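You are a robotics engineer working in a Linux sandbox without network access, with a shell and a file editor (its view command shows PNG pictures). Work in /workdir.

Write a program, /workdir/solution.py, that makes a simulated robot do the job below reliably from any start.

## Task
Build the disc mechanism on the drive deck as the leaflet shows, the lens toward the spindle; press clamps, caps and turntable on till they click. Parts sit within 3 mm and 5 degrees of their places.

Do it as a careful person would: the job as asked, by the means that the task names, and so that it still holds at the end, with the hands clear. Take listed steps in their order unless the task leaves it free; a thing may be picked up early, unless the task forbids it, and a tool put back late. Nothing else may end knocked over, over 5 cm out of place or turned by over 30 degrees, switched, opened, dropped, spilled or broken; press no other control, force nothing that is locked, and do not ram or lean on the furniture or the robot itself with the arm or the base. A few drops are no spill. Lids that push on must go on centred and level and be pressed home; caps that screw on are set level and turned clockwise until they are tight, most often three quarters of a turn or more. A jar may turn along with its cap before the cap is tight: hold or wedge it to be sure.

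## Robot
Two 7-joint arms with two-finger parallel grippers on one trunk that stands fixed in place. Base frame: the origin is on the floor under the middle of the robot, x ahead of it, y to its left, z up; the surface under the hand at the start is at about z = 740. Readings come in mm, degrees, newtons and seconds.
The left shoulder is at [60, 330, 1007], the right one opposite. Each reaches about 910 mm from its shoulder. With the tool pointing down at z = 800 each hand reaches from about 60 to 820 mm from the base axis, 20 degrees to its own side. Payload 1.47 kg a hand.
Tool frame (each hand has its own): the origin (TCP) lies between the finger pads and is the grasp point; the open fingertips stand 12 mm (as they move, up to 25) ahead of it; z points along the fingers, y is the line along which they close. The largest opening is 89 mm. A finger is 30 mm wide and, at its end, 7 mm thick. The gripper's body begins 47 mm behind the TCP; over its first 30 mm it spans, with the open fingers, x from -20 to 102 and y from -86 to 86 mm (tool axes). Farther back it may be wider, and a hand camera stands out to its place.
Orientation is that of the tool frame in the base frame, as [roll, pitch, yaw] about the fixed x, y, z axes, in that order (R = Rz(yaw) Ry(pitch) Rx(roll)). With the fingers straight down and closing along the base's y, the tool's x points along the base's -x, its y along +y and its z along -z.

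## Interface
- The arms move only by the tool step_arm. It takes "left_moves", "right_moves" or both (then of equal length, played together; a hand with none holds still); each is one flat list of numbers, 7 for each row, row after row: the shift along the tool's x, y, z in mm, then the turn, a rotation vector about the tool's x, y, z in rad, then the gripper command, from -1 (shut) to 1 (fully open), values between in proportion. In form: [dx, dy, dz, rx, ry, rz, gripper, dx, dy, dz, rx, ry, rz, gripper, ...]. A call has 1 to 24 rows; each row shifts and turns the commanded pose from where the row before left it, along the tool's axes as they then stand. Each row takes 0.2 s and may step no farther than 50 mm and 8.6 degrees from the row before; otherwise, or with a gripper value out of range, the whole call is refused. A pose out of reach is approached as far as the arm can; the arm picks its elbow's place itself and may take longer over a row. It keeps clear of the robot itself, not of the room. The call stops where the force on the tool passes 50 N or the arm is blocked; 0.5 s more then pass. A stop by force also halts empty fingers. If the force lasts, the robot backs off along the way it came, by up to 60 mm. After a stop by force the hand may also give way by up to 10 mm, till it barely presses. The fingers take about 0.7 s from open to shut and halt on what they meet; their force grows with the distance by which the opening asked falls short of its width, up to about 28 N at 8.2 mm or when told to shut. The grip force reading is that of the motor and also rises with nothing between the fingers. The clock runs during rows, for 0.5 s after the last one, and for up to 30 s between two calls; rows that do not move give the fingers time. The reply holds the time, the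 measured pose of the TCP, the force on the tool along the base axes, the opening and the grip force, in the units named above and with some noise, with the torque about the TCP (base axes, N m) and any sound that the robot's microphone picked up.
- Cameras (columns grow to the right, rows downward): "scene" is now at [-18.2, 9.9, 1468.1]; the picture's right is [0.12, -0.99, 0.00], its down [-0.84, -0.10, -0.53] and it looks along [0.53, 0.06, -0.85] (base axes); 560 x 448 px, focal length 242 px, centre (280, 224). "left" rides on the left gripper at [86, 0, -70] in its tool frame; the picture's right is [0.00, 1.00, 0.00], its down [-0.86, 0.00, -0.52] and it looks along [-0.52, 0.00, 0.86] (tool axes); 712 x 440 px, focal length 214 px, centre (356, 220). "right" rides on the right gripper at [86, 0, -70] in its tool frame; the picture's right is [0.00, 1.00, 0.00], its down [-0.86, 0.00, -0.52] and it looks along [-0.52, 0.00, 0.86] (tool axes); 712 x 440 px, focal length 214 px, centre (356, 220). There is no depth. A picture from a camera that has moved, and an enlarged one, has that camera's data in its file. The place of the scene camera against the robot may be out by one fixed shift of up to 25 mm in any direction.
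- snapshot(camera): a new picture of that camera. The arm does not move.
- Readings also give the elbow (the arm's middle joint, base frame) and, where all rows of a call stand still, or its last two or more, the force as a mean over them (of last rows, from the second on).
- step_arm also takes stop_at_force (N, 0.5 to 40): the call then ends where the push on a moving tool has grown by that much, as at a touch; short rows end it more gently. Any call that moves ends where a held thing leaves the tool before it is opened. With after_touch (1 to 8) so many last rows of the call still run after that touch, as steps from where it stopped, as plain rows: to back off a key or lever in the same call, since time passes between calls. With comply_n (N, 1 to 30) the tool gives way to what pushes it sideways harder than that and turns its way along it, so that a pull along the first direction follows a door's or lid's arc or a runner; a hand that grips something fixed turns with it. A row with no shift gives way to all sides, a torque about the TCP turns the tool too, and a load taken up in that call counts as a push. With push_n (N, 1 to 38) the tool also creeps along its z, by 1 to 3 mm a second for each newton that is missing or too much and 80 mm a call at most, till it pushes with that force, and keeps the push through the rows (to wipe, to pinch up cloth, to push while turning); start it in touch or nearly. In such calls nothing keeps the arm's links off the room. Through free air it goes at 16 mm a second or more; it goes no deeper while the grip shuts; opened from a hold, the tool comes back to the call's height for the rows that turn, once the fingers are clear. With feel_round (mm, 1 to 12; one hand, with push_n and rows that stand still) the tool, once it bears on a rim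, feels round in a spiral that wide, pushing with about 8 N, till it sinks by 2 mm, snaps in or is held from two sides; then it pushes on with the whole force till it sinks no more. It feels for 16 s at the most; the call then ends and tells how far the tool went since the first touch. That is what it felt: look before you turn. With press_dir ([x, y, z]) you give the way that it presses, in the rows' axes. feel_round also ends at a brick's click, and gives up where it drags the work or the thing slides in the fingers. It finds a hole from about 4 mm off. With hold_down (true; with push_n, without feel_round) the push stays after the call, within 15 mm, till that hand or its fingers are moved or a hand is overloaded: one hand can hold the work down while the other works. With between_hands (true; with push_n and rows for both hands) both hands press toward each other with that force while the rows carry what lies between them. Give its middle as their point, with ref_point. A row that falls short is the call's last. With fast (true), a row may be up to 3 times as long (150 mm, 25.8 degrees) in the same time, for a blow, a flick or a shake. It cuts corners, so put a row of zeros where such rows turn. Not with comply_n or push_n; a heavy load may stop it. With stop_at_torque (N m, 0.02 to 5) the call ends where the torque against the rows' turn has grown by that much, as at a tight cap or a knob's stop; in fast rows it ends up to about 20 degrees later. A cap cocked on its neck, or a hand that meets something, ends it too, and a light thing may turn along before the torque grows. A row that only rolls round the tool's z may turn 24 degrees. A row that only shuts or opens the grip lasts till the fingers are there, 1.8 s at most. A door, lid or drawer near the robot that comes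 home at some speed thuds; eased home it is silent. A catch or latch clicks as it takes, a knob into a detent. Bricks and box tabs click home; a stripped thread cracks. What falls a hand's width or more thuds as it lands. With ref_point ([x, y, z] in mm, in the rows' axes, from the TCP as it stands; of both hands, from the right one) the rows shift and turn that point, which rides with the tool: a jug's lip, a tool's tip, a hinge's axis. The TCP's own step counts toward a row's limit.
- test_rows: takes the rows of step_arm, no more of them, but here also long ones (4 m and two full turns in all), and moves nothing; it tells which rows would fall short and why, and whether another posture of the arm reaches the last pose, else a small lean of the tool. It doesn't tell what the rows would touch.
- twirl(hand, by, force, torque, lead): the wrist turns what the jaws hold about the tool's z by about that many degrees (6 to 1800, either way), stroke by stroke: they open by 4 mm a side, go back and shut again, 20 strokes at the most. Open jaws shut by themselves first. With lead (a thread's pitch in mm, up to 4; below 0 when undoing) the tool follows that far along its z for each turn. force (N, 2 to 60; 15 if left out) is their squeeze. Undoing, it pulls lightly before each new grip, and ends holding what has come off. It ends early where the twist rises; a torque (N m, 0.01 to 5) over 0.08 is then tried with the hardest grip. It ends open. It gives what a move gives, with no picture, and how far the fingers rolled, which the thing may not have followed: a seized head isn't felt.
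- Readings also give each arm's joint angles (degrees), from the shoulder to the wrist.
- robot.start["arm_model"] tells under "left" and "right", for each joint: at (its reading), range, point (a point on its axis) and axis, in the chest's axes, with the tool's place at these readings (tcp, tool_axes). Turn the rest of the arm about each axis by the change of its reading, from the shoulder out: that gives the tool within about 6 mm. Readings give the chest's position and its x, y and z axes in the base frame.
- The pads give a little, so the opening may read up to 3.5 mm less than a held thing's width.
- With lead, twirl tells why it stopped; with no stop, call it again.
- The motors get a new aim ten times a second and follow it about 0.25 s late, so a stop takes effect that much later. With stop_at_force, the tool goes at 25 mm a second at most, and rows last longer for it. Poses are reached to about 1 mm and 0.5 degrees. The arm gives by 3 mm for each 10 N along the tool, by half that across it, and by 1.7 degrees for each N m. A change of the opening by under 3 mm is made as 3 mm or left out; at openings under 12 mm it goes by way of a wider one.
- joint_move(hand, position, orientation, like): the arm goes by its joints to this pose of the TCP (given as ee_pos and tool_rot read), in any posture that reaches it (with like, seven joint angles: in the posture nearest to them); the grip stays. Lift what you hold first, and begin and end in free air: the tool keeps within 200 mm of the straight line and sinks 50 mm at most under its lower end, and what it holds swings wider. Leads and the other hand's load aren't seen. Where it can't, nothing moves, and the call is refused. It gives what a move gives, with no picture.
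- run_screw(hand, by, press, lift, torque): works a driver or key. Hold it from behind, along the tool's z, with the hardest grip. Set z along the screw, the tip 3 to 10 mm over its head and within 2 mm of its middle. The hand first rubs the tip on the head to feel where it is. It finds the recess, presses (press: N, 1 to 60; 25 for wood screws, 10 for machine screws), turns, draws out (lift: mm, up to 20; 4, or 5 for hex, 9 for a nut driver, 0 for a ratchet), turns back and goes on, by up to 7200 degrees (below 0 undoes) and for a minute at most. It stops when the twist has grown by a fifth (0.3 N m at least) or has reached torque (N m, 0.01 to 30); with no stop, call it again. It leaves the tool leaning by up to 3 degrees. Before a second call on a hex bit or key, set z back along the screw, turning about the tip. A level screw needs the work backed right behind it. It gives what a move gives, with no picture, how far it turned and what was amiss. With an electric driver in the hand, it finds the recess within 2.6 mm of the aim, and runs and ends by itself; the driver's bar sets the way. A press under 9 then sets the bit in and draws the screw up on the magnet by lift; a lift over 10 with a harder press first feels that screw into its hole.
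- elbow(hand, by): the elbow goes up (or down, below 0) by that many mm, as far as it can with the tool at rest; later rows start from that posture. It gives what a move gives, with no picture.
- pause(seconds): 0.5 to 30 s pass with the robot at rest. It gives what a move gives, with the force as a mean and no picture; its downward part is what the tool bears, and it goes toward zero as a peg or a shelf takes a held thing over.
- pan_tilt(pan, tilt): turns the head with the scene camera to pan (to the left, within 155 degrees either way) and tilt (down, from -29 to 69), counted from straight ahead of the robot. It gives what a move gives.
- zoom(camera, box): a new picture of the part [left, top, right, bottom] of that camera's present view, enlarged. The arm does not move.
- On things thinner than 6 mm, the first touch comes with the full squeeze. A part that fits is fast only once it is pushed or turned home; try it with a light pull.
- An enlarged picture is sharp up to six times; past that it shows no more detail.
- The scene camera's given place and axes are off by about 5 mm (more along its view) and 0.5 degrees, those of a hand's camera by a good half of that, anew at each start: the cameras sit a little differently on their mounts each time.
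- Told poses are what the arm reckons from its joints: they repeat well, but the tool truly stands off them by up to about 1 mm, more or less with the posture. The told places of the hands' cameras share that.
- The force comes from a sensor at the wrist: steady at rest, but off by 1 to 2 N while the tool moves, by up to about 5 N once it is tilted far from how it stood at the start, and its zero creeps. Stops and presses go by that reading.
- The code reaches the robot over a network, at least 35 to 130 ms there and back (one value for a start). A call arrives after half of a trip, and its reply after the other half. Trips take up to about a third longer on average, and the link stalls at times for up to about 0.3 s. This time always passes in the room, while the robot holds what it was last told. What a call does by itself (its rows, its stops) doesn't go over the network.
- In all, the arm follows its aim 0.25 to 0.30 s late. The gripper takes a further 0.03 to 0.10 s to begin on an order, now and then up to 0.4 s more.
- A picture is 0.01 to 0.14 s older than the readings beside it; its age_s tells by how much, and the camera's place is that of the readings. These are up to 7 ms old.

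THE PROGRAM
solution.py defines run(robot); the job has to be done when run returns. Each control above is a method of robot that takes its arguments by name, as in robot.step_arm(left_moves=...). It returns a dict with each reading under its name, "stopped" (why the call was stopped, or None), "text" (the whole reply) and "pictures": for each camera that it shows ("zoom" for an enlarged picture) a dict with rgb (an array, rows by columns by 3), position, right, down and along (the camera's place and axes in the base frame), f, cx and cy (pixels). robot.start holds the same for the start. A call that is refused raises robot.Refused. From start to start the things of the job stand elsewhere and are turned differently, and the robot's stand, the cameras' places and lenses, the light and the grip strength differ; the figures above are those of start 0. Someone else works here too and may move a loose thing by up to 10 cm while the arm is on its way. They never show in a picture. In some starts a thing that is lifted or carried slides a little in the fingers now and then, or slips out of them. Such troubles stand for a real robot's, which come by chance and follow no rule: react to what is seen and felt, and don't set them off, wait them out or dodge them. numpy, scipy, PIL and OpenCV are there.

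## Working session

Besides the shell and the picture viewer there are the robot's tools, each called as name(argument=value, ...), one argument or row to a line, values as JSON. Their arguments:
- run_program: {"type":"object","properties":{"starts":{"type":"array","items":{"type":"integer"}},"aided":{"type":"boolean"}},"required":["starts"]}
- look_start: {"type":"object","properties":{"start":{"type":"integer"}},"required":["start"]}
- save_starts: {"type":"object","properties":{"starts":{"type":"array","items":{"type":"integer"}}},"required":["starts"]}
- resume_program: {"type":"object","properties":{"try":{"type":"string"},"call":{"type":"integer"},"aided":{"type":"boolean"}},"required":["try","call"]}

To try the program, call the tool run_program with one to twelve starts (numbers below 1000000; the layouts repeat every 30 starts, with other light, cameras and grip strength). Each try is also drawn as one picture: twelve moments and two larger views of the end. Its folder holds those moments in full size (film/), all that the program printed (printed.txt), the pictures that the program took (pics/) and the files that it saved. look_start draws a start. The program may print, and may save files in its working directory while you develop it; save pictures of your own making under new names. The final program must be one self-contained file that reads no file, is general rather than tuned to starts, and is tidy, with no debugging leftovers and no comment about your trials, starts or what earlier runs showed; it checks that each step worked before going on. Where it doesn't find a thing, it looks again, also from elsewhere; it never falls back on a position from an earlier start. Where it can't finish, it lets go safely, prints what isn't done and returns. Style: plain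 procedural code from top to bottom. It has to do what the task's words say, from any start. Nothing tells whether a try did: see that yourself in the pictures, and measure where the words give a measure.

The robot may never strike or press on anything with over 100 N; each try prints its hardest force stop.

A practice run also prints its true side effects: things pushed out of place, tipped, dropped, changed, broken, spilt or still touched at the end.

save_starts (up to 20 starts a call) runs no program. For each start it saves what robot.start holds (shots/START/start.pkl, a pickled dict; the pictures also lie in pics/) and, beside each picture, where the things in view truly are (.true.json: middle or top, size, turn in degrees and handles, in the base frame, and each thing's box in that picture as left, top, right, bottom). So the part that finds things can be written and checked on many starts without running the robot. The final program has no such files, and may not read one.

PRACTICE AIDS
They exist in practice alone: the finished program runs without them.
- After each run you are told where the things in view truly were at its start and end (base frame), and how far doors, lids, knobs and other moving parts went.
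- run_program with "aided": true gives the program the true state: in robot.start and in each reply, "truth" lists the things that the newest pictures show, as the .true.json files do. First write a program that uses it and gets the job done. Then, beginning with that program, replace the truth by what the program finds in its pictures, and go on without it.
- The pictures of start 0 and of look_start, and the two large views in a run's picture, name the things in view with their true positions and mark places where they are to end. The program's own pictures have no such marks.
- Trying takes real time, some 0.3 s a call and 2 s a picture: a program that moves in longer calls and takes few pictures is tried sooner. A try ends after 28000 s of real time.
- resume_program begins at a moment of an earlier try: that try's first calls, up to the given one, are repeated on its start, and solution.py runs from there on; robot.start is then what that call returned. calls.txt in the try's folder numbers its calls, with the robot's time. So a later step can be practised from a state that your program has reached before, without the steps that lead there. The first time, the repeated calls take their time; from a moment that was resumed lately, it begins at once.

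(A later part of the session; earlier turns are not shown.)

View /workdir/v/a.png

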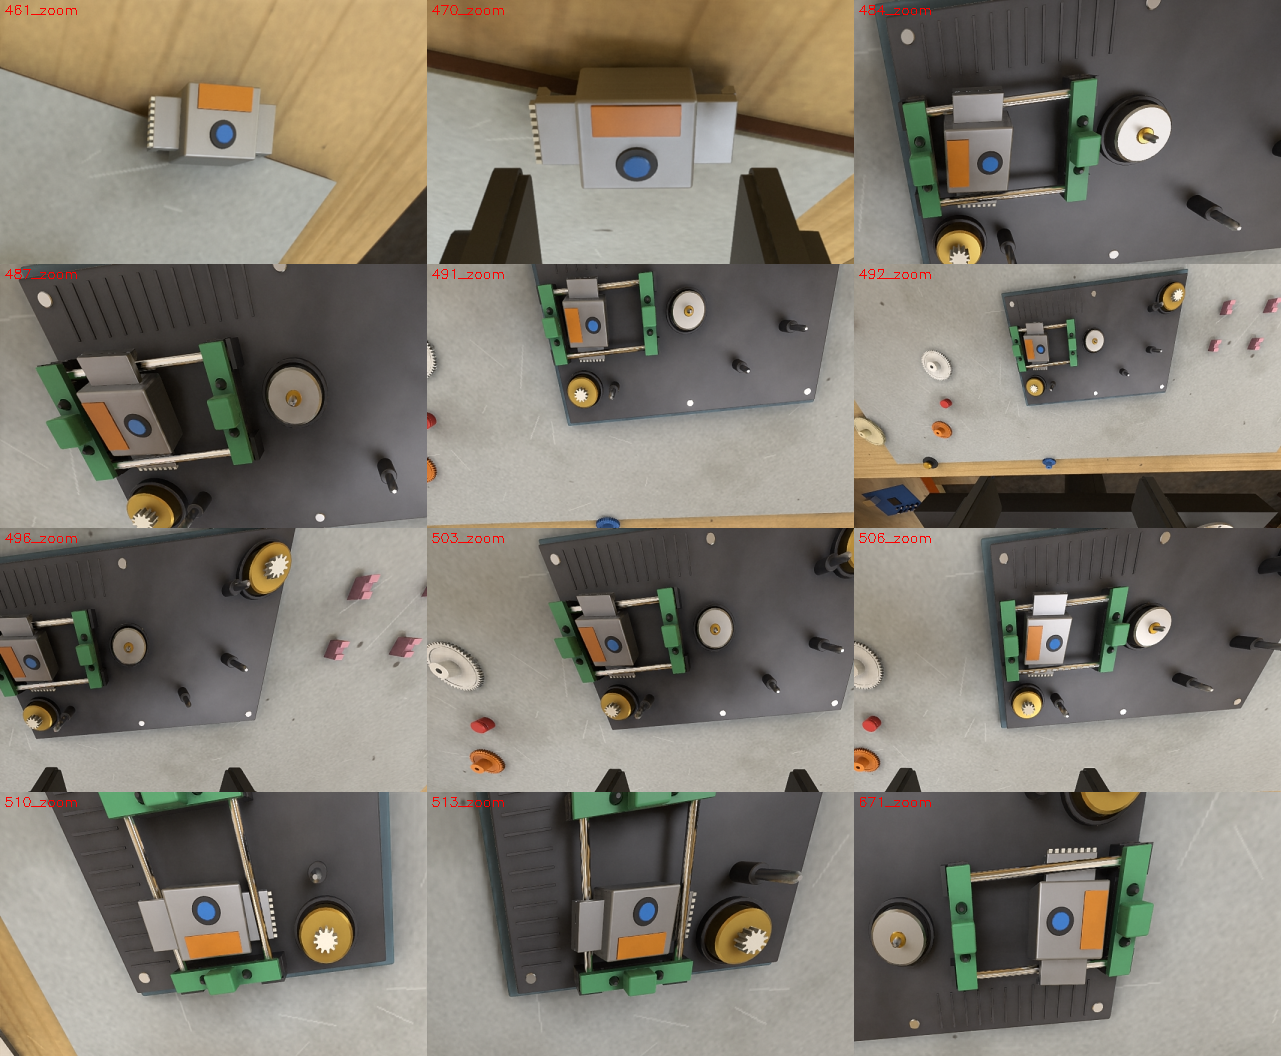

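```bash
cd /workdir && grep -n "clicked" src/e_move.py; python3 build.py dev
```

```text
87:    cell.clicked |= 'snap' in reading['text'] or 'click' in reading['text']
```

run_program(
  starts=[217,216,219],
  aided=true,
)

```text
start 217: the program ran to its end; ended at 966 s after 762 calls; force stops 0; side effects: none; picture: runs/059_start217/film.png
truly, at the start (base frame, mm): drive deck middle [526.0, 37.0, 777.0], turned 96.0 degrees; silver spindle motor middle [390.0, -243.0, 760.0], turned 45.0 degrees; gold gear motor middle [508.0, -320.0, 759.0], turned -170.0 degrees; gold gear motor middle [471.0, -169.0, 759.0], turned -163.0 degrees; large cream gear middle [392.0, 436.0, 753.0], turned -31.0 degrees; white gear middle [503.0, 268.0, 755.0], turned 90.0 degrees; orange gear middle [397.0, 299.0, 755.0], turned -51.0 degrees; small blue gear middle [321.0, 110.0, 752.0], turned -21.0 degrees; steel guide rail middle [380.0, -82.0, 750.0], turned 121.0 degrees; steel guide rail middle [644.0, -286.0, 750.0], turned 96.0 degrees; laser pickup middle [422.0, -340.0, 756.0], turned -71.0 degrees; red gear cap middle [560.0, 367.0, 754.0], turned -123.0 degrees; red gear cap middle [447.0, 273.0, 754.0], turned -180.0 degrees; green rail clamp middle [561.0, -243.0, 752.0], turned -39.0 degrees; green rail clamp middle [364.0, -137.0, 752.0], turned -28.0 degrees; black turntable middle [322.0, 350.0, 755.0], turned 167.0 degrees
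truly, at the end (base frame, mm): drive deck middle [526.0, 36.0, 777.0], turned 96.0 degrees; silver spindle motor middle [535.0, 39.0, 780.0], turned 128.0 degrees; gold gear motor middle [478.0, 118.0, 779.0], turned -102.0 degrees; gold gear motor middle [580.0, -47.0, 779.0], turned -172.0 degrees; large cream gear middle [527.0, -36.0, 791.0], turned -102.0 degrees; white gear middle [481.0, 94.0, 791.0], turned 39.0 degrees; orange gear middle [570.0, -28.0, 791.0], turned -120.0 degrees; small blue gear middle [499.0, -5.0, 791.0], turned 62.0 degrees; steel guide rail middle [509.0, 99.0, 780.0], turned 96.0 degrees; steel guide rail middle [549.0, 103.0, 780.0], turned 96.0 degrees; laser pickup middle [528.0, 101.0, 783.0], turned 96.0 degrees; red gear cap middle [481.0, 94.0, 805.0], turned -146.0 degrees; red gear cap middle [527.0, -36.0, 805.0], turned 155.0 degrees; green rail clamp middle [525.0, 135.0, 789.0], turned -84.0 degrees; green rail clamp middle [533.0, 67.0, 789.0], turned -84.0 degrees; black turntable middle [535.0, 39.0, 791.0], turned 98.0 degrees
The mechanism is built.

start 216: the program ran to its end; ended at 965 s after 766 calls; force stops 0; side effects: none; picture: runs/059_start216/film.png
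truly, at the start (base frame, mm): drive deck middle [476.0, 24.0, 777.0], turned -3.0 degrees; silver spindle motor middle [340.0, -153.0, 760.0], turned 37.0 degrees; gold gear motor middle [291.0, -262.0, 759.0], turned 48.0 degrees; gold gear motor middle [320.0, -12.0, 759.0], turned 79.0 degrees; large cream gear middle [465.0, 426.0, 755.0], turned 179.0 degrees; white gear middle [300.0, 359.0, 755.0], turned -36.0 degrees; orange gear middle [493.0, 245.0, 755.0], turned -138.0 degrees; small blue gear middle [315.0, 434.0, 755.0], turned -134.0 degrees; steel guide rail middle [473.0, -194.0, 750.0], turned 92.0 degrees; steel guide rail middle [535.0, -280.0, 750.0], turned 34.0 degrees; laser pickup middle [421.0, -301.0, 757.0], turned 173.0 degrees; red gear cap middle [338.0, 478.0, 746.0], turned 84.0 degrees; red gear cap middle [333.0, 247.0, 754.0], turned 12.0 degrees; green rail clamp middle [271.0, -133.0, 752.0], turned -175.0 degrees; green rail clamp middle [407.0, -233.0, 752.0], turned -174.0 degrees; black turntable middle [274.0, -30.0, 755.0], turned 72.0 degrees
truly, at the end (base frame, mm): drive deck middle [477.0, 24.0, 777.0], turned -3.0 degrees; silver spindle motor middle [478.0, 13.0, 780.0], turned 101.0 degrees; gold gear motor middle [386.0, -16.0, 779.0], turned 121.0 degrees; gold gear motor middle [565.0, 57.0, 779.0], turned 107.0 degrees; large cream gear middle [405.0, 35.0, 791.0], turned 130.0 degrees; white gear middle [541.0, 58.0, 791.0], turned -69.0 degrees; orange gear middle [406.0, -10.0, 791.0], turned -110.0 degrees; small blue gear middle [440.0, 57.0, 791.0], turned -123.0 degrees; steel guide rail middle [539.0, -10.0, 780.0], turned 177.0 degrees; steel guide rail middle [541.0, 30.0, 780.0], turned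 177.0 degrees; laser pickup middle [540.0, 11.0, 783.0], turned -3.0 degrees; red gear cap middle [541.0, 58.0, 805.0], turned 23.0 degrees; red gear cap middle [405.0, 35.0, 805.0], turned -23.0 degrees; green rail clamp middle [506.0, 12.0, 789.0], turned -3.0 degrees; green rail clamp middle [574.0, 8.0, 789.0], turned 177.0 degrees; black turntable middle [478.0, 13.0, 791.0], turned 112.0 degrees
The mechanism is built.

start 219: the program ran to its end; ended at 905 s after 770 calls; force stops 0; side effects: none; picture: runs/059_start219/film.png
truly, at the start (base frame, mm): drive deck middle [512.0, 1.0, 777.0], turned 1.0 degrees; silver spindle motor middle [430.0, -283.0, 760.0], turned 28.0 degrees; gold gear motor middle [408.0, -372.0, 759.0], turned 81.0 degrees; gold gear motor middle [287.0, -333.0, 759.0], turned -18.0 degrees; large cream gear middle [552.0, 149.0, 755.0], turned -99.0 degrees; white gear middle [399.0, 278.0, 755.0], turned -93.0 degrees; orange gear middle [553.0, 371.0, 747.0], turned 95.0 degrees; small blue gear middle [464.0, 192.0, 755.0], turned 77.0 degrees; steel guide rail middle [312.0, -112.0, 750.0], turned -35.0 degrees; steel guide rail middle [533.0, -287.0, 750.0], turned -96.0 degrees; laser pickup middle [471.0, -407.0, 757.0], turned -59.0 degrees; red gear cap middle [599.0, 306.0, 754.0], turned -114.0 degrees; red gear cap middle [434.0, 331.0, 754.0], turned 74.0 degrees; green rail clamp middle [472.0, -248.0, 752.0], turned 67.0 degrees; green rail clamp middle [336.0, -187.0, 752.0], turned 107.0 degrees; black turntable middle [598.0, 257.0, 755.0], turned -15.0 degrees
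truly, at the end (base frame, mm): drive deck middle [512.0, 1.0, 777.0], turned 1.0 degrees; silver spindle motor middle [515.0, -10.0, 780.0], turned 33.0 degrees; gold gear motor middle [598.0, 41.0, 779.0], turned 52.0 degrees; gold gear motor middle [425.0, -46.0, 779.0], turned 44.0 degrees; large cream gear middle [440.0, 6.0, 791.0], turned -98.0 degrees; white gear middle [573.0, 40.0, 791.0], turned -91.0 degrees; orange gear middle [444.0, -39.0, 791.0], turned 111.0 degrees; small blue gear middle [473.0, 31.0, 791.0], turned 123.0 degrees; steel guide rail middle [576.0, 12.0, 780.0], turned 1.0 degrees; steel guide rail middle [576.0, -28.0, 780.0], turned 1.0 degrees; laser pickup middle [576.0, -8.0, 783.0], turned 1.0 degrees; red gear cap middle [440.0, 6.0, 805.0], turned -157.0 degrees; red gear cap middle [573.0, 40.0, 805.0], turned 45.0 degrees; green rail clamp middle [610.0, -8.0, 789.0], turned 1.0 degrees; green rail clamp middle [542.0, -9.0, 789.0], turned 1.0 degrees; black turntable middle [515.0, -10.0, 791.0], turned -12.0 degrees
The mechanism is built.
```

```bash
cd /workdir && cp v/final_057.py solution.py; python3 step.py 59 216 12 30 | cut -c1-220; echo; python3 step.py 59 219 12 30 | cut -c1-220; sed -n 615,680p runs/058_start216/calls.txt | tr '\n' ';'; sed -n 78,135p src/e_move.py
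```

```text
c591/k90 hole 1.00
c591/k90 hole 1.00
c591/k90 examine cap 7.89 .29 .90 ([333 246 748] z[.03 -.01 1.00] h.0) 0
c591/k90 hole 1.00
c591/k90 hole 1.00
c591/k90 examine cap 8.26 .28 .90 ([333 246 748] z[.03 -.03 1.00] h-12.9) 1200
c591/k90 planned []
c591/k90 plan left 4.56 25 True ([333 246 775] z[0 0 -1.00] h-13.0)
c595/k90 last look .92 [-.43 0 0]
c600/k91 down [.17 -.02 .29] [.20 .80 .10]
c602/k91 gripped 12.70 22.30 [.30 .80 .40] [.27 -.02 .29 | .10 -.02 .05]
c608/k91 in hand [.85 .85] [.19 .27 .25 | 0 -.20 0]
c610/k92 deck .71 [-.50 .06 .11]
c615/k93 lowered [.17 -.03 .91 | -.05 -.12 .26] [0 .50 .70]
c616/k93 pressing [.10 -.10 -.10 | 0 0 0] [-1.30 1.60 4.40]
c617/k93 pressing [.20 .10 -.10 | -.07 -.07 0] [-2.10 1.50 7.80]
c618/k93 pressing [.10 .10 -.20 | -.08 -.21 0] [-2.20 2.50 11.30]
c619/k93 pressing [.20 0 -.30 | -.08 -.21 0] [-3.50 3.70 15.10]
c620/k93 pressing [.20 0 -.40 | -.29 -.27 0] [-3.80 3.00 16.40]
c621/k93 pressing [.20 0 -.40 | -.30 -.41 .10] [-2.20 2.90 15.90]
c622/k93 pressing [.20 .10 -.40 | -.37 -.48 0] [-2.50 1.80 16.90]
c623/k93 pressing [.20 .10 -.40 | -.37 -.48 0] [-2.50 1.90 16.90]
c624/k93 pressing [.10 .20 -.40 | -.52 -.61 0] [-1.20 1.00 17.60]
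c624/k93 pressed 18 827 [-1.20 1.00 17.60] False
c635/k93 pressing [.10 -.10 -.20 | 0 0 0] [-1.40 1.80 4.10]
c636/k93 pressing [0 0 -.30 | -.15 -.14 0] [-1.10 1.70 7.20]
c637/k93 pressing [.10 0 -.40 | -.15 -.14 0] [-2.40 2.90 11.00]
c638/k93 pressing [.20 .10 -.50 | -.29 -.27 0] [-3.40 2.70 14.40]
c639/k93 pressing [-.10 -.20 -.90 | -.23 -.34 0] [-3.30 3.50 17.70]
c640/k93   !call 640 step_arm None heard: snap

c606/k92 hole .99
c606/k92 hole .99
c606/k92 examine cap 8.20 .68 .94 ([598 305 748] z[.01 0 1.00] h-.0) 0
c606/k92 planned []
c606/k92 plan left 4.52 25 True ([598 305 775] z[0 0 -1.00] h-.0)
c610/k92 last look .90 [.11 0 0]
c615/k93 down [-.37 -.41 -1.21] [-.70 -.60 -.30]
c617/k93 gripped 12.90 24.10 [-.60 -.50 .30] [-.37 -.41 -1.21 | 0 .10 .10]
c623/k93 in hand [.88 .88] [-.78 -.27 .19 | 0 -.21 0]
c625/k94 deck .75 [-.12 .04 -.04]
c630/k95 lowered [.08 .17 .99 | .08 .17 -.08] [-.90 -.40 -.10]
c631/k95 pressing [.10 0 -.10 | 0 0 0] [-2.00 .70 3.50]
c632/k95 pressing [.10 0 -.10 | .07 -.07 0] [-3.70 2.20 7.40]
c633/k95 pressing [.10 0 -.20 | 0 -.14 .10] [-3.50 3.00 10.60]
c634/k95 pressing [-.10 0 -.20 | -.20 -.36 .10] [-2.90 2.10 13.10]
c635/k95 pressing [0 -.10 -.40 | -.20 -.36 .10] [-4.50 3.50 16.70]
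c636/k95 pressing [-.10 -.10 -.40 | -.20 -.50 .10] [-3.00 3.30 16.40]
c637/k95 pressing [-.10 0 -.40 | -.34 -.50 .10] [-2.50 1.80 15.80]
c638/k95 pressing [-.20 0 -.40 | -.41 -.72 .10] [-1.50 1.60 17.00]
c639/k95 pressing [-.20 0 -.40 | -.41 -.72 .10] [-1.40 1.50 16.70]
c640/k95   !call 640 step_arm None heard: snap
c640/k95 pressing [-.20 .30 -1.60 | -.41 -.72 .10] [-1.10 1.50 16.60]
c640/k95 pressed 18 824 [-1.10 1.50 16.60] True
c643/k95 STEP cap True
615 772.5 s zoom;616 774.6 s step_arm;617 775.6 s pause;618 775.7 s zoom;619 780.0 s step_arm;620 783.0 s joint_move;621 783.9 s step_arm;622 785.0 s pause;623 785.0 s zoom;624 785.9 s step_arm;625 786.7 s step_arm;626 787.5 s step_arm;627 788.3 s step_arm;628 790.5 s step_arm;629 791.8 s step_arm;630 793.0 s step_arm;631 794.4 s step_arm;632 795.7 s step_arm;633 797.8 s joint_move;634 798.7 s step_arm;635 799.8 s pause;636 799.8 s zoom;637 800.1 s zoom;638 800.1 s zoom;639 801.3 s step_arm;640 802.1 s step_arm;641 802.9 s step_arm;642 803.8 s step_arm;643 806.3 s step_arm;644 807.3 s step_arm;645 808.4 s step_arm;646 809.4 s step_arm;647 810.4 s step_arm;648 811.4 s step_arm;649 812.4 s step_arm;650 813.4 s step_arm;651 814.5 s step_arm;652 815.5 s step_arm;653 816.3 s step_arm;654 817.5 s step_arm;655 818.9 s step_arm;656 819.9 s joint_move;657 820.7 s step_arm;658 821.9 s step_arm;659 822.7 s step_arm;660 823.5 s step_arm;661 824.3 s step_arm;662 825.1 s step_arm;663 826.7 s step_arm;664 827.7 s step_arm;665 828.7 s step_arm;666 829.8 s step_arm;667 830.8 s step_arm;668 831.8 s step_arm;669 832.9 s step_arm;670 833.7 s step_arm;671 835.1 s step_arm;672 837.6 s joint_move;673 838.7 s pause;674 838.7 s zoom;675 840.0 s step_arm;676 841.0 s pause;677 841.1 s zoom;678 843.2 s step_arm;679 844.3 s joint_move;680 845.4 s pause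;    arm, rows = cell.arms[hand], []
    for before, after in zip([arm.aim] + poses, poses):
        relative = inverse(before) @ after
        rows += [*relative[:3, 3], *rotation_vector(relative[:3, :3]), 2 * arm.opening / FULL_GAP - 1]
    return {hand + '_moves': [float(value) for value in rows]}


def heed(reading):
    cell.reading = reading
    cell.clicked |= 'snap' in reading['text'] or 'click' in reading['text']


def hold_still():
    heed(cell.robot.pause(seconds=0.5))


def play(hand, poses, **options):
    """Take the tool through the poses. Tells whether it ran to the end without a stop."""
    arm = cell.arms[hand]
    for first in range(0, len(poses), 24):
        piece = poses[first:first + 24]
        heed(cell.robot.step_arm(**rows_through(hand, piece), **options))
        arm.aim = piece[-1]
        behind = np.linalg.norm(offset(tool_pose(hand), arm.aim).reshape(2, 3), axis=1) * [1, 100]
        if cell.reading['stopped'] or behind.max() > 3 + 2 * GIVE * np.linalg.norm(tool_force(hand)):
            arm.aim = tool_pose(hand)
            return False
    return True


def move(hand, goal, step=45.0, **options):
    """A short straight move."""
    return play(hand, waypoints(cell.arms[hand].aim, goal, step), **options)


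def creep(hand, goal, slow):
    """A straight move, slow over so many last mm, that ends at a touch."""
    aim = cell.arms[hand].aim
    near = pose(slow * unit(aim[:3, 3] - goal[:3, 3])) @ goal
    play(hand, waypoints(aim, near, 4) + waypoints(near, goal, 1), stop_at_force=6)


def set_opening(hand, gap):
    arm = cell.arms[hand]
    if arm.opening != min(gap, FULL_GAP):
        arm.opening = float(min(gap, FULL_GAP))
        play(hand, [arm.aim] * 2)


def settle(hand, goal):
    """Take out what the tool is still short of a pose that it has nearly reached. Tells whether it is there."""
    for _ in range(4):
        error = offset(goal, tool_pose(hand))
        if np.linalg.norm(error[:3] * [1, 1, 0.5]) < 0.3 and np.linalg.norm(error[3:]) < 0.008:
            break
        move(hand, nudged(cell.arms[hand].aim, error))
        if cell.reading['stopped']:
            return False
```

```bash
cd /workdir && cat > solution.py <<'E'
def run(robot):
    print([l for l in robot.start['text'].splitlines() if 'heard' in l or 'left_force' in l or 'left_ee_pos' in l])
    for i in range(3):
        r = robot.step_arm(left_moves=[0, 0, 1.5, 0, 0, 0, -1, 0, 0, 0, 0, 0, 0, -1])
        print([l for l in r['text'].splitlines() if 'heard' in l], r['left_force'], r['left_ee_pos'])
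    robot.step_arm(left_moves=[0, 0, -20, 0, 0, 0, -1] * 3)
E
sed -n 660,775p runs/058_start219/calls.txt | sed 's/ s step_arm/a/; s/ s joint_move/J/; s/ s pause/p/; s/ s zoom/z/' | tr '\n' ';'
```

```text
660 873.6z;661 874.6a;662 875.4a;663 876.1a;664 876.9a;665 879.7a;666 881.3a;667 882.6a;668 883.7p;669 883.8z;670 883.8z;671 886.9J;672 888.0p;673 888.0z;674 890.0a;675 891.0p;676 891.1z;677 893.5a;678 894.7J;679 895.8p;680 895.8z;681 896.6a;682 898.8a;683 900.0a;684 901.1a;685 902.5a;686 903.8a;687 906.0J;688 907.7a;689 908.8p;690 908.8z;691 909.1z;692 909.1z;693 910.2a;694 911.0a;695 911.8a;696 912.5a;697 914.7a;698 915.7a;699 916.6a;700 917.6a;701 918.6a;702 919.6a;703 920.5a;704 921.5a;705 922.3a;706 923.4a;707 924.8a;708 927.7J;709 928.8p;710 928.8z;711 930.0a;712 931.0p;713 931.1z;714 933.4a;715 935.3J;716 936.3p;717 936.4z;718 938.0a;719 938.7a;720 939.5a;721 940.2a;722 942.4a;723 943.6a;724 945.0a;725 946.3a;726 947.6a;727 950.1J;728 951.7a;729 952.8p;730 952.8z;731 953.1z;732 953.1z;733 954.3a;734 955.0a;735 955.8a;736 956.6a;737 959.1a;738 960.1a;739 961.0a;740 962.0a;741 963.0a;742 964.0a;743 964.9a;744 965.9a;745 966.9a;746 967.8a;747 968.6a;748 970.2a;749 971.6a;750 972.6a;751 973.4J;752 974.1a;753 975.3a;754 976.2a;755 977.8a;756 978.8a;757 979.7a;758 980.7a;759 981.7a;760 982.6a;761 983.6a;762 984.6a;763 985.5a;764 986.3a;765 987.7a;766 989.8J;767 990.8p;768 990.9z;769 992.1a;770 993.1p;771 993.2z;772 995.2a;773 997.0J;774 998.1p;775 998.1z;
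```

resume_program(
  try="058_start216",
  call=669,
)

```text
start 216: the program ran to its end; ended at 837 s after 4 calls; force stops 0; side effects: none; picture: runs/060_start216/film.png
truly, at the start (base frame, mm): drive deck middle [476.0, 24.0, 777.0], turned -3.0 degrees; silver spindle motor middle [340.0, -153.0, 760.0], turned 37.0 degrees; gold gear motor middle [291.0, -262.0, 759.0], turned 48.0 degrees; gold gear motor middle [320.0, -12.0, 759.0], turned 79.0 degrees; large cream gear middle [465.0, 426.0, 755.0], turned 179.0 degrees; white gear middle [300.0, 359.0, 755.0], turned -36.0 degrees; orange gear middle [493.0, 245.0, 755.0], turned -138.0 degrees; small blue gear middle [315.0, 434.0, 755.0], turned -134.0 degrees; steel guide rail middle [473.0, -194.0, 750.0], turned 92.0 degrees; steel guide rail middle [535.0, -280.0, 750.0], turned 34.0 degrees; laser pickup middle [421.0, -301.0, 757.0], turned 173.0 degrees; red gear cap middle [338.0, 478.0, 746.0], turned 84.0 degrees; red gear cap middle [333.0, 247.0, 754.0], turned 12.0 degrees; green rail clamp middle [271.0, -133.0, 752.0], turned -175.0 degrees; green rail clamp middle [407.0, -233.0, 752.0], turned -174.0 degrees; black turntable middle [274.0, -30.0, 755.0], turned 72.0 degrees
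truly, at the end (base frame, mm): drive deck middle [477.0, 24.0, 777.0], turned -3.0 degrees; silver spindle motor middle [478.0, 14.0, 780.0], turned 95.0 degrees; gold gear motor middle [386.0, -16.0, 779.0], turned 119.0 degrees; gold gear motor middle [566.0, 57.0, 779.0], turned 106.0 degrees; large cream gear middle [405.0, 35.0, 791.0], turned 130.0 degrees; white gear middle [541.0, 58.0, 791.0], turned -69.0 degrees; orange gear middle [406.0, -10.0, 791.0], turned -110.0 degrees; small blue gear middle [440.0, 57.0, 791.0], turned -122.0 degrees; steel guide rail middle [539.0, -10.0, 780.0], turned 177.0 degrees; steel guide rail middle [541.0, 30.0, 780.0], turned 177.0 degrees; laser pickup middle [540.0, 9.0, 783.0], turned -3.0 degrees; red gear cap middle [541.0, 58.0, 805.0], turned 22.0 degrees; red gear cap middle [405.0, 35.0, 806.0], turned -23.0 degrees; green rail clamp middle [506.0, 12.0, 789.0], turned -3.0 degrees; green rail clamp middle [574.0, 8.0, 789.0], turned 177.0 degrees; black turntable middle [274.0, -30.0, 755.0], turned 72.0 degrees
['left_ee_pos: [540.7, 57.9, 835.2]', 'left_force: [-4.5, 2.9, 17.4]', 'heard: snap']
[] [-5.6, 3.5, 20.5] [540.8, 57.9, 835.2]
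[] [-6.4, 4.2, 22.3] [540.9, 57.9, 835.2]
[] [-7.2, 4.5, 23.8] [541.0, 57.8, 835.2]
```

```bash
cd /workdir && sed -n 560,615p runs/058_start216/calls.txt | sed 's/ s step_arm/a/; s/ s joint_move/J/; s/ s pause/p/; s/ s zoom/z/' | tr '\n' ';'
```

```text
560 710.1J;561 711.2p;562 711.2z;563 711.5z;564 711.5z;565 712.7a;566 713.5a;567 716.3a;568 717.5a;569 719.0a;570 720.0p;571 720.1z;572 720.1z;573 725.6J;574 726.6p;575 726.7z;576 727.9a;577 729.0p;578 729.0z;579 732.1a;580 735.5J;581 736.6p;582 736.6z;583 737.7a;584 738.5a;585 739.3a;586 740.1a;587 742.3a;588 743.6a;589 744.8a;590 746.2a;591 747.3a;592 748.8J;593 749.7a;594 750.8p;595 750.8z;596 751.0z;597 751.1z;598 752.1a;599 753.0a;600 753.8a;601 754.6a;602 757.4a;603 758.4a;604 759.4a;605 760.4a;606 761.5a;607 762.5a;608 763.5a;609 764.5a;610 765.3a;611 766.5a;612 768.0a;613 771.4J;614 772.5p;615 772.5z;
```

```bash
cd /workdir && cat > solution.py <<'E'
def run(robot):
    print([l for l in robot.start['text'].splitlines() if 'heard' in l or 'left_force' in l or 'left_ee_pos' in l])
    for dz in (-3, -2, -1, -1, 0, 3, 2, 2, 1.5, 1.5, -6):
        r = robot.step_arm(left_moves=[0, 0, dz, 0, 0, 0, -1, 0, 0, 0, 0, 0, 0, -1])
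        print(dz, [l for l in r['text'].splitlines() if 'heard' in l], r['left_force'], r['left_ee_pos'])
    robot.step_arm(left_moves=[0, 0, 0, 0, 0, 0, -0.4] * 2)
    robot.step_arm(left_moves=[0, 0, -20, 0, 0, 0, -0.4] * 3)
E
```

```text
(no output)
```

resume_program(
  try="058_start216",
  call=609,
)

```text
start 216: the program ran to its end; ended at 779 s after 13 calls; force stops 0; side effects: none; picture: runs/061_start216/film.png
truly, at the start (base frame, mm): drive deck middle [476.0, 24.0, 777.0], turned -3.0 degrees; silver spindle motor middle [340.0, -153.0, 760.0], turned 37.0 degrees; gold gear motor middle [291.0, -262.0, 759.0], turned 48.0 degrees; gold gear motor middle [320.0, -12.0, 759.0], turned 79.0 degrees; large cream gear middle [465.0, 426.0, 755.0], turned 179.0 degrees; white gear middle [300.0, 359.0, 755.0], turned -36.0 degrees; orange gear middle [493.0, 245.0, 755.0], turned -138.0 degrees; small blue gear middle [315.0, 434.0, 755.0], turned -134.0 degrees; steel guide rail middle [473.0, -194.0, 750.0], turned 92.0 degrees; steel guide rail middle [535.0, -280.0, 750.0], turned 34.0 degrees; laser pickup middle [421.0, -301.0, 757.0], turned 173.0 degrees; red gear cap middle [338.0, 478.0, 746.0], turned 84.0 degrees; red gear cap middle [333.0, 247.0, 754.0], turned 12.0 degrees; green rail clamp middle [271.0, -133.0, 752.0], turned -175.0 degrees; green rail clamp middle [407.0, -233.0, 752.0], turned -174.0 degrees; black turntable middle [274.0, -30.0, 755.0], turned 72.0 degrees
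truly, at the end (base frame, mm): drive deck middle [476.0, 24.0, 777.0], turned -3.0 degrees; silver spindle motor middle [478.0, 14.0, 780.0], turned 95.0 degrees; gold gear motor middle [386.0, -16.0, 779.0], turned 119.0 degrees; gold gear motor middle [565.0, 57.0, 779.0], turned 106.0 degrees; large cream gear middle [405.0, 35.0, 791.0], turned 130.0 degrees; white gear middle [541.0, 58.0, 791.0], turned -69.0 degrees; orange gear middle [406.0, -10.0, 791.0], turned -110.0 degrees; small blue gear middle [440.0, 57.0, 791.0], turned -122.0 degrees; steel guide rail middle [539.0, -10.0, 780.0], turned 177.0 degrees; steel guide rail middle [541.0, 30.0, 780.0], turned 177.0 degrees; laser pickup middle [540.0, 9.0, 783.0], turned -3.0 degrees; red gear cap middle [338.0, 478.0, 746.0], turned 84.0 degrees; red gear cap middle [405.0, 35.0, 805.0], turned -25.0 degrees; green rail clamp middle [506.0, 12.0, 789.0], turned -3.0 degrees; green rail clamp middle [574.0, 8.0, 789.0], turned 177.0 degrees; black turntable middle [274.0, -30.0, 755.0], turned 72.0 degrees
['left_ee_pos: [405.3, 34.2, 826.5]', 'left_force: [-2.8, 2.0, 17.4]']
-3 [] [-0.3, -0.1, 11.3] [405.3, 34.2, 826.6]
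-2 [] [0.8, -1.1, 7.2] [405.1, 34.6, 826.7]
-1 [] [1.3, -0.7, 5.7] [404.9, 34.5, 826.7]
-1 [] [2.3, -1.6, 3.4] [404.8, 34.5, 826.8]
0 [] [2.2, -1.7, 3.5] [404.7, 34.6, 826.9]
3 [] [0.2, 0.4, 9.4] [404.7, 34.5, 826.8]
2 [] [-0.9, 1.3, 13.2] [405.0, 34.2, 826.7]
2 [] [-2.4, 1.9, 17.1] [405.2, 34.3, 826.6]
1.5 [] [-3.2, 2.4, 19.0] [405.2, 34.1, 826.4]
1.5 ['heard: snap'] [-3.8, 2.9, 19.4] [405.4, 34.1, 824.6]
-6 [] [0.7, -0.9, 7.3] [405.3, 34.1, 824.5]
```

```bash
cd /workdir; cat > solution.py <<'E'
def run(robot):
    print([l for l in robot.start['text'].splitlines() if 'heard' in l or 'snap' in l or 'click' in l or 'left_force' in l or 'left_ee_pos' in l])
    for dz in (-1, -1, -1, 3, 3, 2, 2, 1.5, -7):
        r = robot.step_arm(left_moves=[0, 0, dz, 0, 0, 0, -1, 0, 0, 0, 0, 0, 0, -1])
        print(dz, [l for l in r['text'].splitlines() if 'heard' in l], r['left_force'], r['left_ee_pos'])
    robot.step_arm(left_moves=[0, 0, 0, 0, 0, 0, -0.4] * 2)
    robot.step_arm(left_moves=[0, 0, -20, 0, 0, 0, -0.4] * 3)
E
```

```text
(no output)
```

resume_program(
  try="058_start216",
  call=610,
)

```text
start 216: the program ran to its end; ended at 777 s after 11 calls; force stops 0; side effects: none; picture: runs/062_start216/film.png
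truly, at the start (base frame, mm): drive deck middle [476.0, 24.0, 777.0], turned -3.0 degrees; silver spindle motor middle [340.0, -153.0, 760.0], turned 37.0 degrees; gold gear motor middle [291.0, -262.0, 759.0], turned 48.0 degrees; gold gear motor middle [320.0, -12.0, 759.0], turned 79.0 degrees; large cream gear middle [465.0, 426.0, 755.0], turned 179.0 degrees; white gear middle [300.0, 359.0, 755.0], turned -36.0 degrees; orange gear middle [493.0, 245.0, 755.0], turned -138.0 degrees; small blue gear middle [315.0, 434.0, 755.0], turned -134.0 degrees; steel guide rail middle [473.0, -194.0, 750.0], turned 92.0 degrees; steel guide rail middle [535.0, -280.0, 750.0], turned 34.0 degrees; laser pickup middle [421.0, -301.0, 757.0], turned 173.0 degrees; red gear cap middle [338.0, 478.0, 746.0], turned 84.0 degrees; red gear cap middle [333.0, 247.0, 754.0], turned 12.0 degrees; green rail clamp middle [271.0, -133.0, 752.0], turned -175.0 degrees; green rail clamp middle [407.0, -233.0, 752.0], turned -174.0 degrees; black turntable middle [274.0, -30.0, 755.0], turned 72.0 degrees
truly, at the end (base frame, mm): drive deck middle [476.0, 24.0, 777.0], turned -3.0 degrees; silver spindle motor middle [478.0, 14.0, 780.0], turned 95.0 degrees; gold gear motor middle [386.0, -16.0, 779.0], turned 119.0 degrees; gold gear motor middle [565.0, 57.0, 779.0], turned 106.0 degrees; large cream gear middle [405.0, 35.0, 791.0], turned 130.0 degrees; white gear middle [541.0, 58.0, 791.0], turned -69.0 degrees; orange gear middle [406.0, -10.0, 791.0], turned -110.0 degrees; small blue gear middle [440.0, 57.0, 791.0], turned -122.0 degrees; steel guide rail middle [539.0, -10.0, 780.0], turned 177.0 degrees; steel guide rail middle [541.0, 30.0, 780.0], turned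 177.0 degrees; laser pickup middle [540.0, 9.0, 783.0], turned -3.0 degrees; red gear cap middle [405.0, 35.0, 806.0], turned -24.0 degrees; green rail clamp middle [506.0, 12.0, 789.0], turned -3.0 degrees; green rail clamp middle [574.0, 8.0, 789.0], turned 177.0 degrees; black turntable middle [274.0, -30.0, 755.0], turned 72.0 degrees; pale grey work mat middle [432.0, 65.0, 750.0], turned -93.0 degrees
['left_ee_pos: [405.3, 34.1, 826.8]', 'left_force: [-0.1, 0.6, 1.1]']
-1 [] [0.2, 0.3, 0.5] [405.3, 34.1, 826.8]
-1 [] [0.0, 0.2, 0.1] [405.3, 34.0, 827.6]
-1 [] [-0.2, 0.3, 0.1] [405.4, 34.1, 828.9]
3 [] [-0.4, 0.6, 0.9] [405.2, 34.2, 826.8]
3 [] [-2.5, 2.4, 6.3] [405.2, 34.2, 826.7]
2 [] [-4.0, 3.8, 10.5] [405.2, 34.2, 826.6]
2 [] [-5.8, 5.3, 14.6] [405.2, 34.2, 826.6]
1.5 [] [-6.5, 6.0, 16.8] [405.6, 33.8, 826.3]
-7 [] [-1.3, 1.5, 3.2] [405.6, 33.9, 826.7]
```

```bash
cd /workdir; cat > solution.py <<'E'
def run(robot):
    print(robot.start['text'])
E
ls runs/058_start216/pics | grep png | tail -34 | tr '\n' ' '; cat src/devtail.py; grep -h "!call" runs/0[2-5]*/log.txt | sed 's/.*!call [0-9]* //' | sed 's/[-0-9.]\+/N/g' | cut -c1-170 | sort | uniq -c | sort -rn | head -30
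```

```text
565_zoom.png 578_zoom.png 579_zoom.png 580_zoom.png 587_zoom.png 588_zoom.png 591_zoom.png 594_zoom.png 598_zoom.png 611_zoom.png 612_zoom.png 613_zoom.png 620_zoom.png 621_zoom.png 624_zoom.png 627_zoom.png 632_zoom.png 645_zoom.png 646_zoom.png 647_zoom.png 665_zoom.png 669_zoom.png 674_zoom.png 687_zoom.png 688_zoom.png 689_zoom.png 726_zoom.png 729_zoom.png 733_zoom.png 747_zoom.png 748_zoom.png 749_zoom.png 791_zoom.png 792_zoom.png 

import pickle as _pk, time as _tm, copy as _cp, os as _os
_T0 = _tm.time(); _N = [0]
def _fmt(a):
    if isinstance(a, (float, np.floating)): return '%.2f' % a
    if isinstance(a, np.ndarray) and a.shape == (4, 4): return 'pose(%s z%s h%.1f)' % (_fmt(a[:3, 3]), _fmt(a[:3, 2]), heading(a))
    if isinstance(a, np.ndarray) and a.shape == (6,): return '[%s | %s]' % (' '.join('%.2f' % v for v in a[:3]), ' '.join('%.2f' % v for v in np.degrees(a[3:])))
    if isinstance(a, (np.ndarray, list, tuple)): return '[' + ' '.join(_fmt(v) for v in a) + ']'
    return str(a)
def note(*args):
    with open('log.txt', 'a') as f: f.write('%.0f/c%d/k%d ' % (_tm.time() - _T0, _CALLS[0], _N[0]) + ' '.join(_fmt(a) for a in args) + '\n')
def keep(tag, views, **extra):
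    vs = [SimpleNamespace(**{**vars(v), 'blurred': {}, 'rgb': cv2.imencode('.jpg', v.rgb, [cv2.IMWRITE_JPEG_QUALITY, 96, cv2.IMWRITE_JPEG_SAMPLING_FACTOR, cv2.IMWRITE_JPEG_SAMPLING_FACTOR_444])[1]}) for v in views]
    state = {k: v for k, v in vars(cell).items() if k not in ('robot', 'reading')}
    state['reading'] = {k: v for k, v in cell.reading.items() if k != 'pictures'}
    _N[0] += 1
    _os.makedirs('keep', exist_ok=True)
    _pk.dump(dict(tag=tag, views=vs, state=state, call=_CALLS[0], **extra), open('keep/%03d_%s.pkl' % (_N[0], tag), 'wb'))
class _Spy:
    """logs every call that stops or says something unusual"""
    def __init__(self, robot): self._r = robot; self.start = robot.start; self.Refused = robot.Refused
    def __getattr__(self, name):
        f = getattr(self._r, name)
        def call(**k):
            _CALLS[0] += 1
            try: r = f(**k)
            except self._r.Refused as e:
                note('  !refused', name, str(e)[:300]); raise
            if name not in ('zoom', 'snapshot'):
                extra = [l for l in r['text'].splitlines() if l.strip() and not l.startswith(('clock', 'left_', 'right_', 'chest', 'head pan', 'stops so far', 'stopped')) and 'joints allow' not in l]
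                if r.get('stopped') or extra: note('  !call %d' % _CALLS[0], name, str(r.get('stopped')).split('; the commanded')[0].replace('the force on the tool changed by as much as was asked', 'touch'), ' / '.join(extra)[:400])
            if r.get('truth'): _TRUTH[:] = r['truth']
            return r
        return call
_CALLS = [0]; _TRUTH = []
_begin = begin
def begin(robot): _begin(_Spy(robot))
    628 step_arm stopped in row N (right hand): touch 
    598 step_arm stopped in row N (left hand): touch 
    494 step_arm None heard: snap
    385 step_arm None hardest press of base, trunk or arm so far: N N
     95 pause None hardest press of base, trunk or arm so far: N N
     91 joint_move None hardest press of base, trunk or arm so far: N N
     67 step_arm stopped in row N (left hand): it sank and bears again, or is held from two sides the left tool went since the first touch: [N, N, N]
     55 step_arm stopped in row N (right hand): it sank and bears again, or is held from two sides the right tool went since the first touch: [N, N, N]
     22 step_arm None heard: thud
     18 step_arm stopped in row N (right hand): the held thing left the tool 
     17 step_arm None the right tool went since the first touch: [N, N, N]
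     17 step_arm None the left tool went since the first touch: [N, N, N]
     15 joint_move stopped (right hand): the held thing left the tool 
     14 step_arm None left hand out of reach, approached as far as the arm can: row N (row N: the arm is stretched; short by N mm and N degrees)
      9 joint_move stopped (left hand): the held thing left the tool 
      7 step_arm stopped in row N (left hand): the held thing left the tool 
      6 step_arm stopped in row N (right hand): it sank and bears again, or is held from two sides the right tool went since the first touch: [N, N, N] / heard: snap
      5 step_arm stopped in row N (right hand): touch hardest press of base, trunk or arm so far: N N
      5 step_arm stopped in row N (left hand): touch hardest press of base, trunk or arm so far: N N
      5 step_arm None heard: snap / hardest press of base, trunk or arm so far: N N
      4 step_arm None right hand out of reach, approached as far as the arm can: row N (row N: the arm is stretched; short by N mm and N degrees)
      4 joint_move stopped (right hand): the held thing left the tool heard: thud
      3 step_arm stopped in row N (left hand): it sank and bears again, or is held from two sides the left tool went since the first touch: [N, N, N] / heard: snap
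      2 step_arm stopped in row N (left hand): touch heard: snap
      1 step_arm stopped in row N (right hand): touch the right wrist leant on something, up to N N
      1 step_arm stopped in row N (right hand): touch heard: snap
      1 step_arm stopped in row N (right hand): the held thing left the tool the right tool went since the first touch: [N, N, N]
      1 step_arm stopped in row N (right hand): the held thing left the tool heard: thud
      1 step_arm stopped in row N (right hand): it sank and bears again, or is held from two sides the right tool went since the first touch: [N, N, N] / hardest press of base, t
      1 step_arm stopped in row N (left hand): the held thing left the tool heard: thud
```

resume_program(
  try="058_start216",
  call=611,
)

```text
start 216: the program ran to its end; ended at 767 s after 0 calls; force stops 0; side effects: none; picture: runs/063_start216/film.png
truly, at the start (base frame, mm): drive deck middle [476.0, 24.0, 777.0], turned -3.0 degrees; silver spindle motor middle [340.0, -153.0, 760.0], turned 37.0 degrees; gold gear motor middle [291.0, -262.0, 759.0], turned 48.0 degrees; gold gear motor middle [320.0, -12.0, 759.0], turned 79.0 degrees; large cream gear middle [465.0, 426.0, 755.0], turned 179.0 degrees; white gear middle [300.0, 359.0, 755.0], turned -36.0 degrees; orange gear middle [493.0, 245.0, 755.0], turned -138.0 degrees; small blue gear middle [315.0, 434.0, 755.0], turned -134.0 degrees; steel guide rail middle [473.0, -194.0, 750.0], turned 92.0 degrees; steel guide rail middle [535.0, -280.0, 750.0], turned 34.0 degrees; laser pickup middle [421.0, -301.0, 757.0], turned 173.0 degrees; red gear cap middle [338.0, 478.0, 746.0], turned 84.0 degrees; red gear cap middle [333.0, 247.0, 754.0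], turned 12.0 degrees; green rail clamp middle [271.0, -133.0, 752.0], turned -175.0 degrees; green rail clamp middle [407.0, -233.0, 752.0], turned -174.0 degrees; black turntable middle [274.0, -30.0, 755.0], turned 72.0 degrees
truly, at the end (base frame, mm): drive deck middle [476.0, 24.0, 777.0], turned -3.0 degrees; silver spindle motor middle [478.0, 14.0, 780.0], turned 95.0 degrees; gold gear motor middle [386.0, -16.0, 779.0], turned 119.0 degrees; gold gear motor middle [565.0, 57.0, 779.0], turned 106.0 degrees; large cream gear middle [405.0, 35.0, 791.0], turned 130.0 degrees; white gear middle [541.0, 58.0, 791.0], turned -69.0 degrees; orange gear middle [406.0, -10.0, 791.0], turned -110.0 degrees; small blue gear middle [440.0, 57.0, 791.0], turned -122.0 degrees; steel guide rail middle [539.0, -10.0, 780.0], turned 177.0 degrees; steel guide rail middle [541.0, 30.0, 780.0], turned 177.0 degrees; laser pickup middle [540.0, 9.0, 783.0], turned -3.0 degrees; red gear cap middle [405.0, 35.0, 806.0], turned -23.0 degrees; green rail clamp middle [506.0, 12.0, 789.0], turned -3.0 degrees; green rail clamp middle [574.0, 8.0, 789.0], turned 177.0 degrees; black turntable middle [274.0, -30.0, 755.0], turned 72.0 degrees; pale grey work mat middle [432.0, 65.0, 750.0], turned -93.0 degrees
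clock: 766.5
left_ee_pos: [405.3, 34.1, 826.8]
left_tool_rot: [-179.8, -1.0, -47.8]
left_force: [0.3, 0.3, -0.1]
left_mean force: [0.22, 0.25, 0.06]
left_moment: [-0.04, 0.04, 0.03]
left_finger_gap: 17.6
left_finger_force: 0.1
left_joint angles: [34.6, 9.0, 6.1, 131.8, -1.7, 38.2, -6.0]
left_elbow: [137.0, 269.9, 1287.9]
right_ee_pos: [172.2, -330.1, 1168.6]
right_tool_rot: [-180.0, 0.1, 141.2]
right_force: [-0.7, 0.0, 0.2]
right_mean force: [-0.47, -0.18, 0.08]
right_moment: [0.02, -0.12, 0.0]
right_finger_gap: 34.9
right_finger_force: 0.0
right_joint angles: [2.0, -62.0, -0.5, 125.0, -0.5, 116.9, -139.7]
right_elbow: [-174.1, -338.0, 1191.1]
left joints allow a turn about the tool's z of: [170.0, -180.0]
chest position: [-0.0, -0.1, 1007.0]
chest axes: [[1.0, 0.0, 0.0], [0.0, 1.0, 0.0], [0.0, 0.0, 1.0]]
head pan, tilt: [8.3, 53.1]
heard: snap
```

```bash
cd /workdir; cat > solution.py <<'E'
def run(robot):
    def go(dz, g):
        r = robot.step_arm(left_moves=[0, 0, dz, 0, 0, 0, g, 0, 0, 0, 0, 0, 0, g])
        print(dz, g, [l for l in r['text'].splitlines() if 'heard' in l], r['left_force'], r['left_ee_pos'][2], r['left_finger_gap'])
    go(0, -0.72); go(0, -1)
    for dz in (-1, -1, -1, -0.7, 3.7, 3, 3, 2, 2, 2, 2, -13):
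        go(dz, -1)
    go(0, -0.6)
    robot.step_arm(left_moves=[0, 0, -20, 0, 0, 0, -0.6] * 3)
E
python3 - <<'E'
import glob,re
# in dev logs: snaps that came when no press was going on
n=0;tot=0
for f in sorted(glob.glob('/workdir/runs/0[2-5]*/log.txt')):
    L=open(f).read().splitlines()
    for i,l in enumerate(L):
        if 'heard: snap' in l:
            tot+=1
            nxt=[x for x in L[i+1:i+4] if '!call' not in x][:1]
            if nxt and 'pressing' not in nxt[0] and 'lowered' not in nxt[0] and 'felt' not in nxt[0]:
                n+=1; prev=[x for x in L[:i] if '!call' not in x][-1]
                print(f.split('/')[3], '|', prev[:70], '|', l.split()[0], '|', nxt[0][:60])
print(n,tot)
E
```

```text
040_start101 | 1339/c684/k103 pressed 18 826.95 [-2.80 2.10 18.00] False | 1342/c686/k103 | 1343/c687/k103 STEP cap True
1 511
```

resume_program(
  try="058_start216",
  call=611,
)

```text
start 216: the program ran to its end; ended at 784 s after 16 calls; force stops 0; side effects: none; picture: runs/064_start216/film.png
truly, at the start (base frame, mm): drive deck middle [476.0, 24.0, 777.0], turned -3.0 degrees; silver spindle motor middle [340.0, -153.0, 760.0], turned 37.0 degrees; gold gear motor middle [291.0, -262.0, 759.0], turned 48.0 degrees; gold gear motor middle [320.0, -12.0, 759.0], turned 79.0 degrees; large cream gear middle [465.0, 426.0, 755.0], turned 179.0 degrees; white gear middle [300.0, 359.0, 755.0], turned -36.0 degrees; orange gear middle [493.0, 245.0, 755.0], turned -138.0 degrees; small blue gear middle [315.0, 434.0, 755.0], turned -134.0 degrees; steel guide rail middle [473.0, -194.0, 750.0], turned 92.0 degrees; steel guide rail middle [535.0, -280.0, 750.0], turned 34.0 degrees; laser pickup middle [421.0,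 -301.0, 757.0], turned 173.0 degrees; red gear cap middle [338.0, 478.0, 746.0], turned 84.0 degrees; red gear cap middle [333.0, 247.0, 754.0], turned 12.0 degrees; green rail clamp middle [271.0, -133.0, 752.0], turned -175.0 degrees; green rail clamp middle [407.0, -233.0, 752.0], turned -174.0 degrees; black turntable middle [274.0, -30.0, 755.0], turned 72.0 degrees
truly, at the end (base frame, mm): drive deck middle [476.0, 24.0, 777.0], turned -3.0 degrees; silver spindle motor middle [478.0, 14.0, 780.0], turned 95.0 degrees; gold gear motor middle [386.0, -16.0, 779.0], turned 119.0 degrees; gold gear motor middle [566.0, 57.0, 779.0], turned 106.0 degrees; large cream gear middle [405.0, 35.0, 791.0], turned 130.0 degrees; white gear middle [541.0, 58.0, 791.0], turned -69.0 degrees; orange gear middle [406.0, -10.0, 791.0], turned -110.0 degrees; small blue gear middle [440.0, 57.0, 791.0], turned -122.0 degrees; steel guide rail middle [539.0, -10.0, 780.0], turned 177.0 degrees; steel guide rail middle [541.0, 30.0, 780.0], turned 177.0 degrees; laser pickup middle [540.0, 9.0, 783.0], turned -3.0 degrees; red gear cap middle [405.0, 35.0, 806.0], turned -26.0 degrees; green rail clamp middle [506.0, 12.0, 789.0], turned -3.0 degrees; green rail clamp middle [574.0, 8.0, 789.0], turned 177.0 degrees; black turntable middle [274.0, -30.0, 755.0], turned 72.0 degrees; pale grey work mat middle [432.0, 65.0, 750.0], turned -93.0 degrees
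0 -0.72 [] [0.3, 0.2, 0.1] 826.8 12.7
0 -1 [] [0.1, 0.3, 0.3] 826.9 12.7
-1 -1 [] [0.2, 0.2, 0.4] 826.9 12.7
-1 -1 [] [0.9, -0.5, -2.7] 826.9 12.7
-1 -1 [] [1.3, -0.8, -5.6] 827.0 12.7
-0.7 -1 [] [1.4, -1.0, -8.6] 827.1 12.7
3.7 -1 [] [-2.0, 1.9, 0.0] 827.1 12.7
3 -1 [] [-4.3, 4.1, 5.9] 827.0 12.7
3 -1 [] [-6.6, 6.1, 12.2] 826.9 12.7
2 -1 [] [-7.6, 6.9, 14.0] 826.7 12.7
2 -1 [] [-9.4, 8.5, 18.4] 826.4 12.7
2 -1 [] [-9.5, 8.5, 20.2] 825.4 12.7
2 -1 [] [-8.4, 7.9, 21.1] 824.4 12.7
-13 -1 [] [2.3, -2.7, 0.2] 824.4 12.7
0 -0.6 [] [0.1, 0.6, 0.1] 825.5 17.6
```

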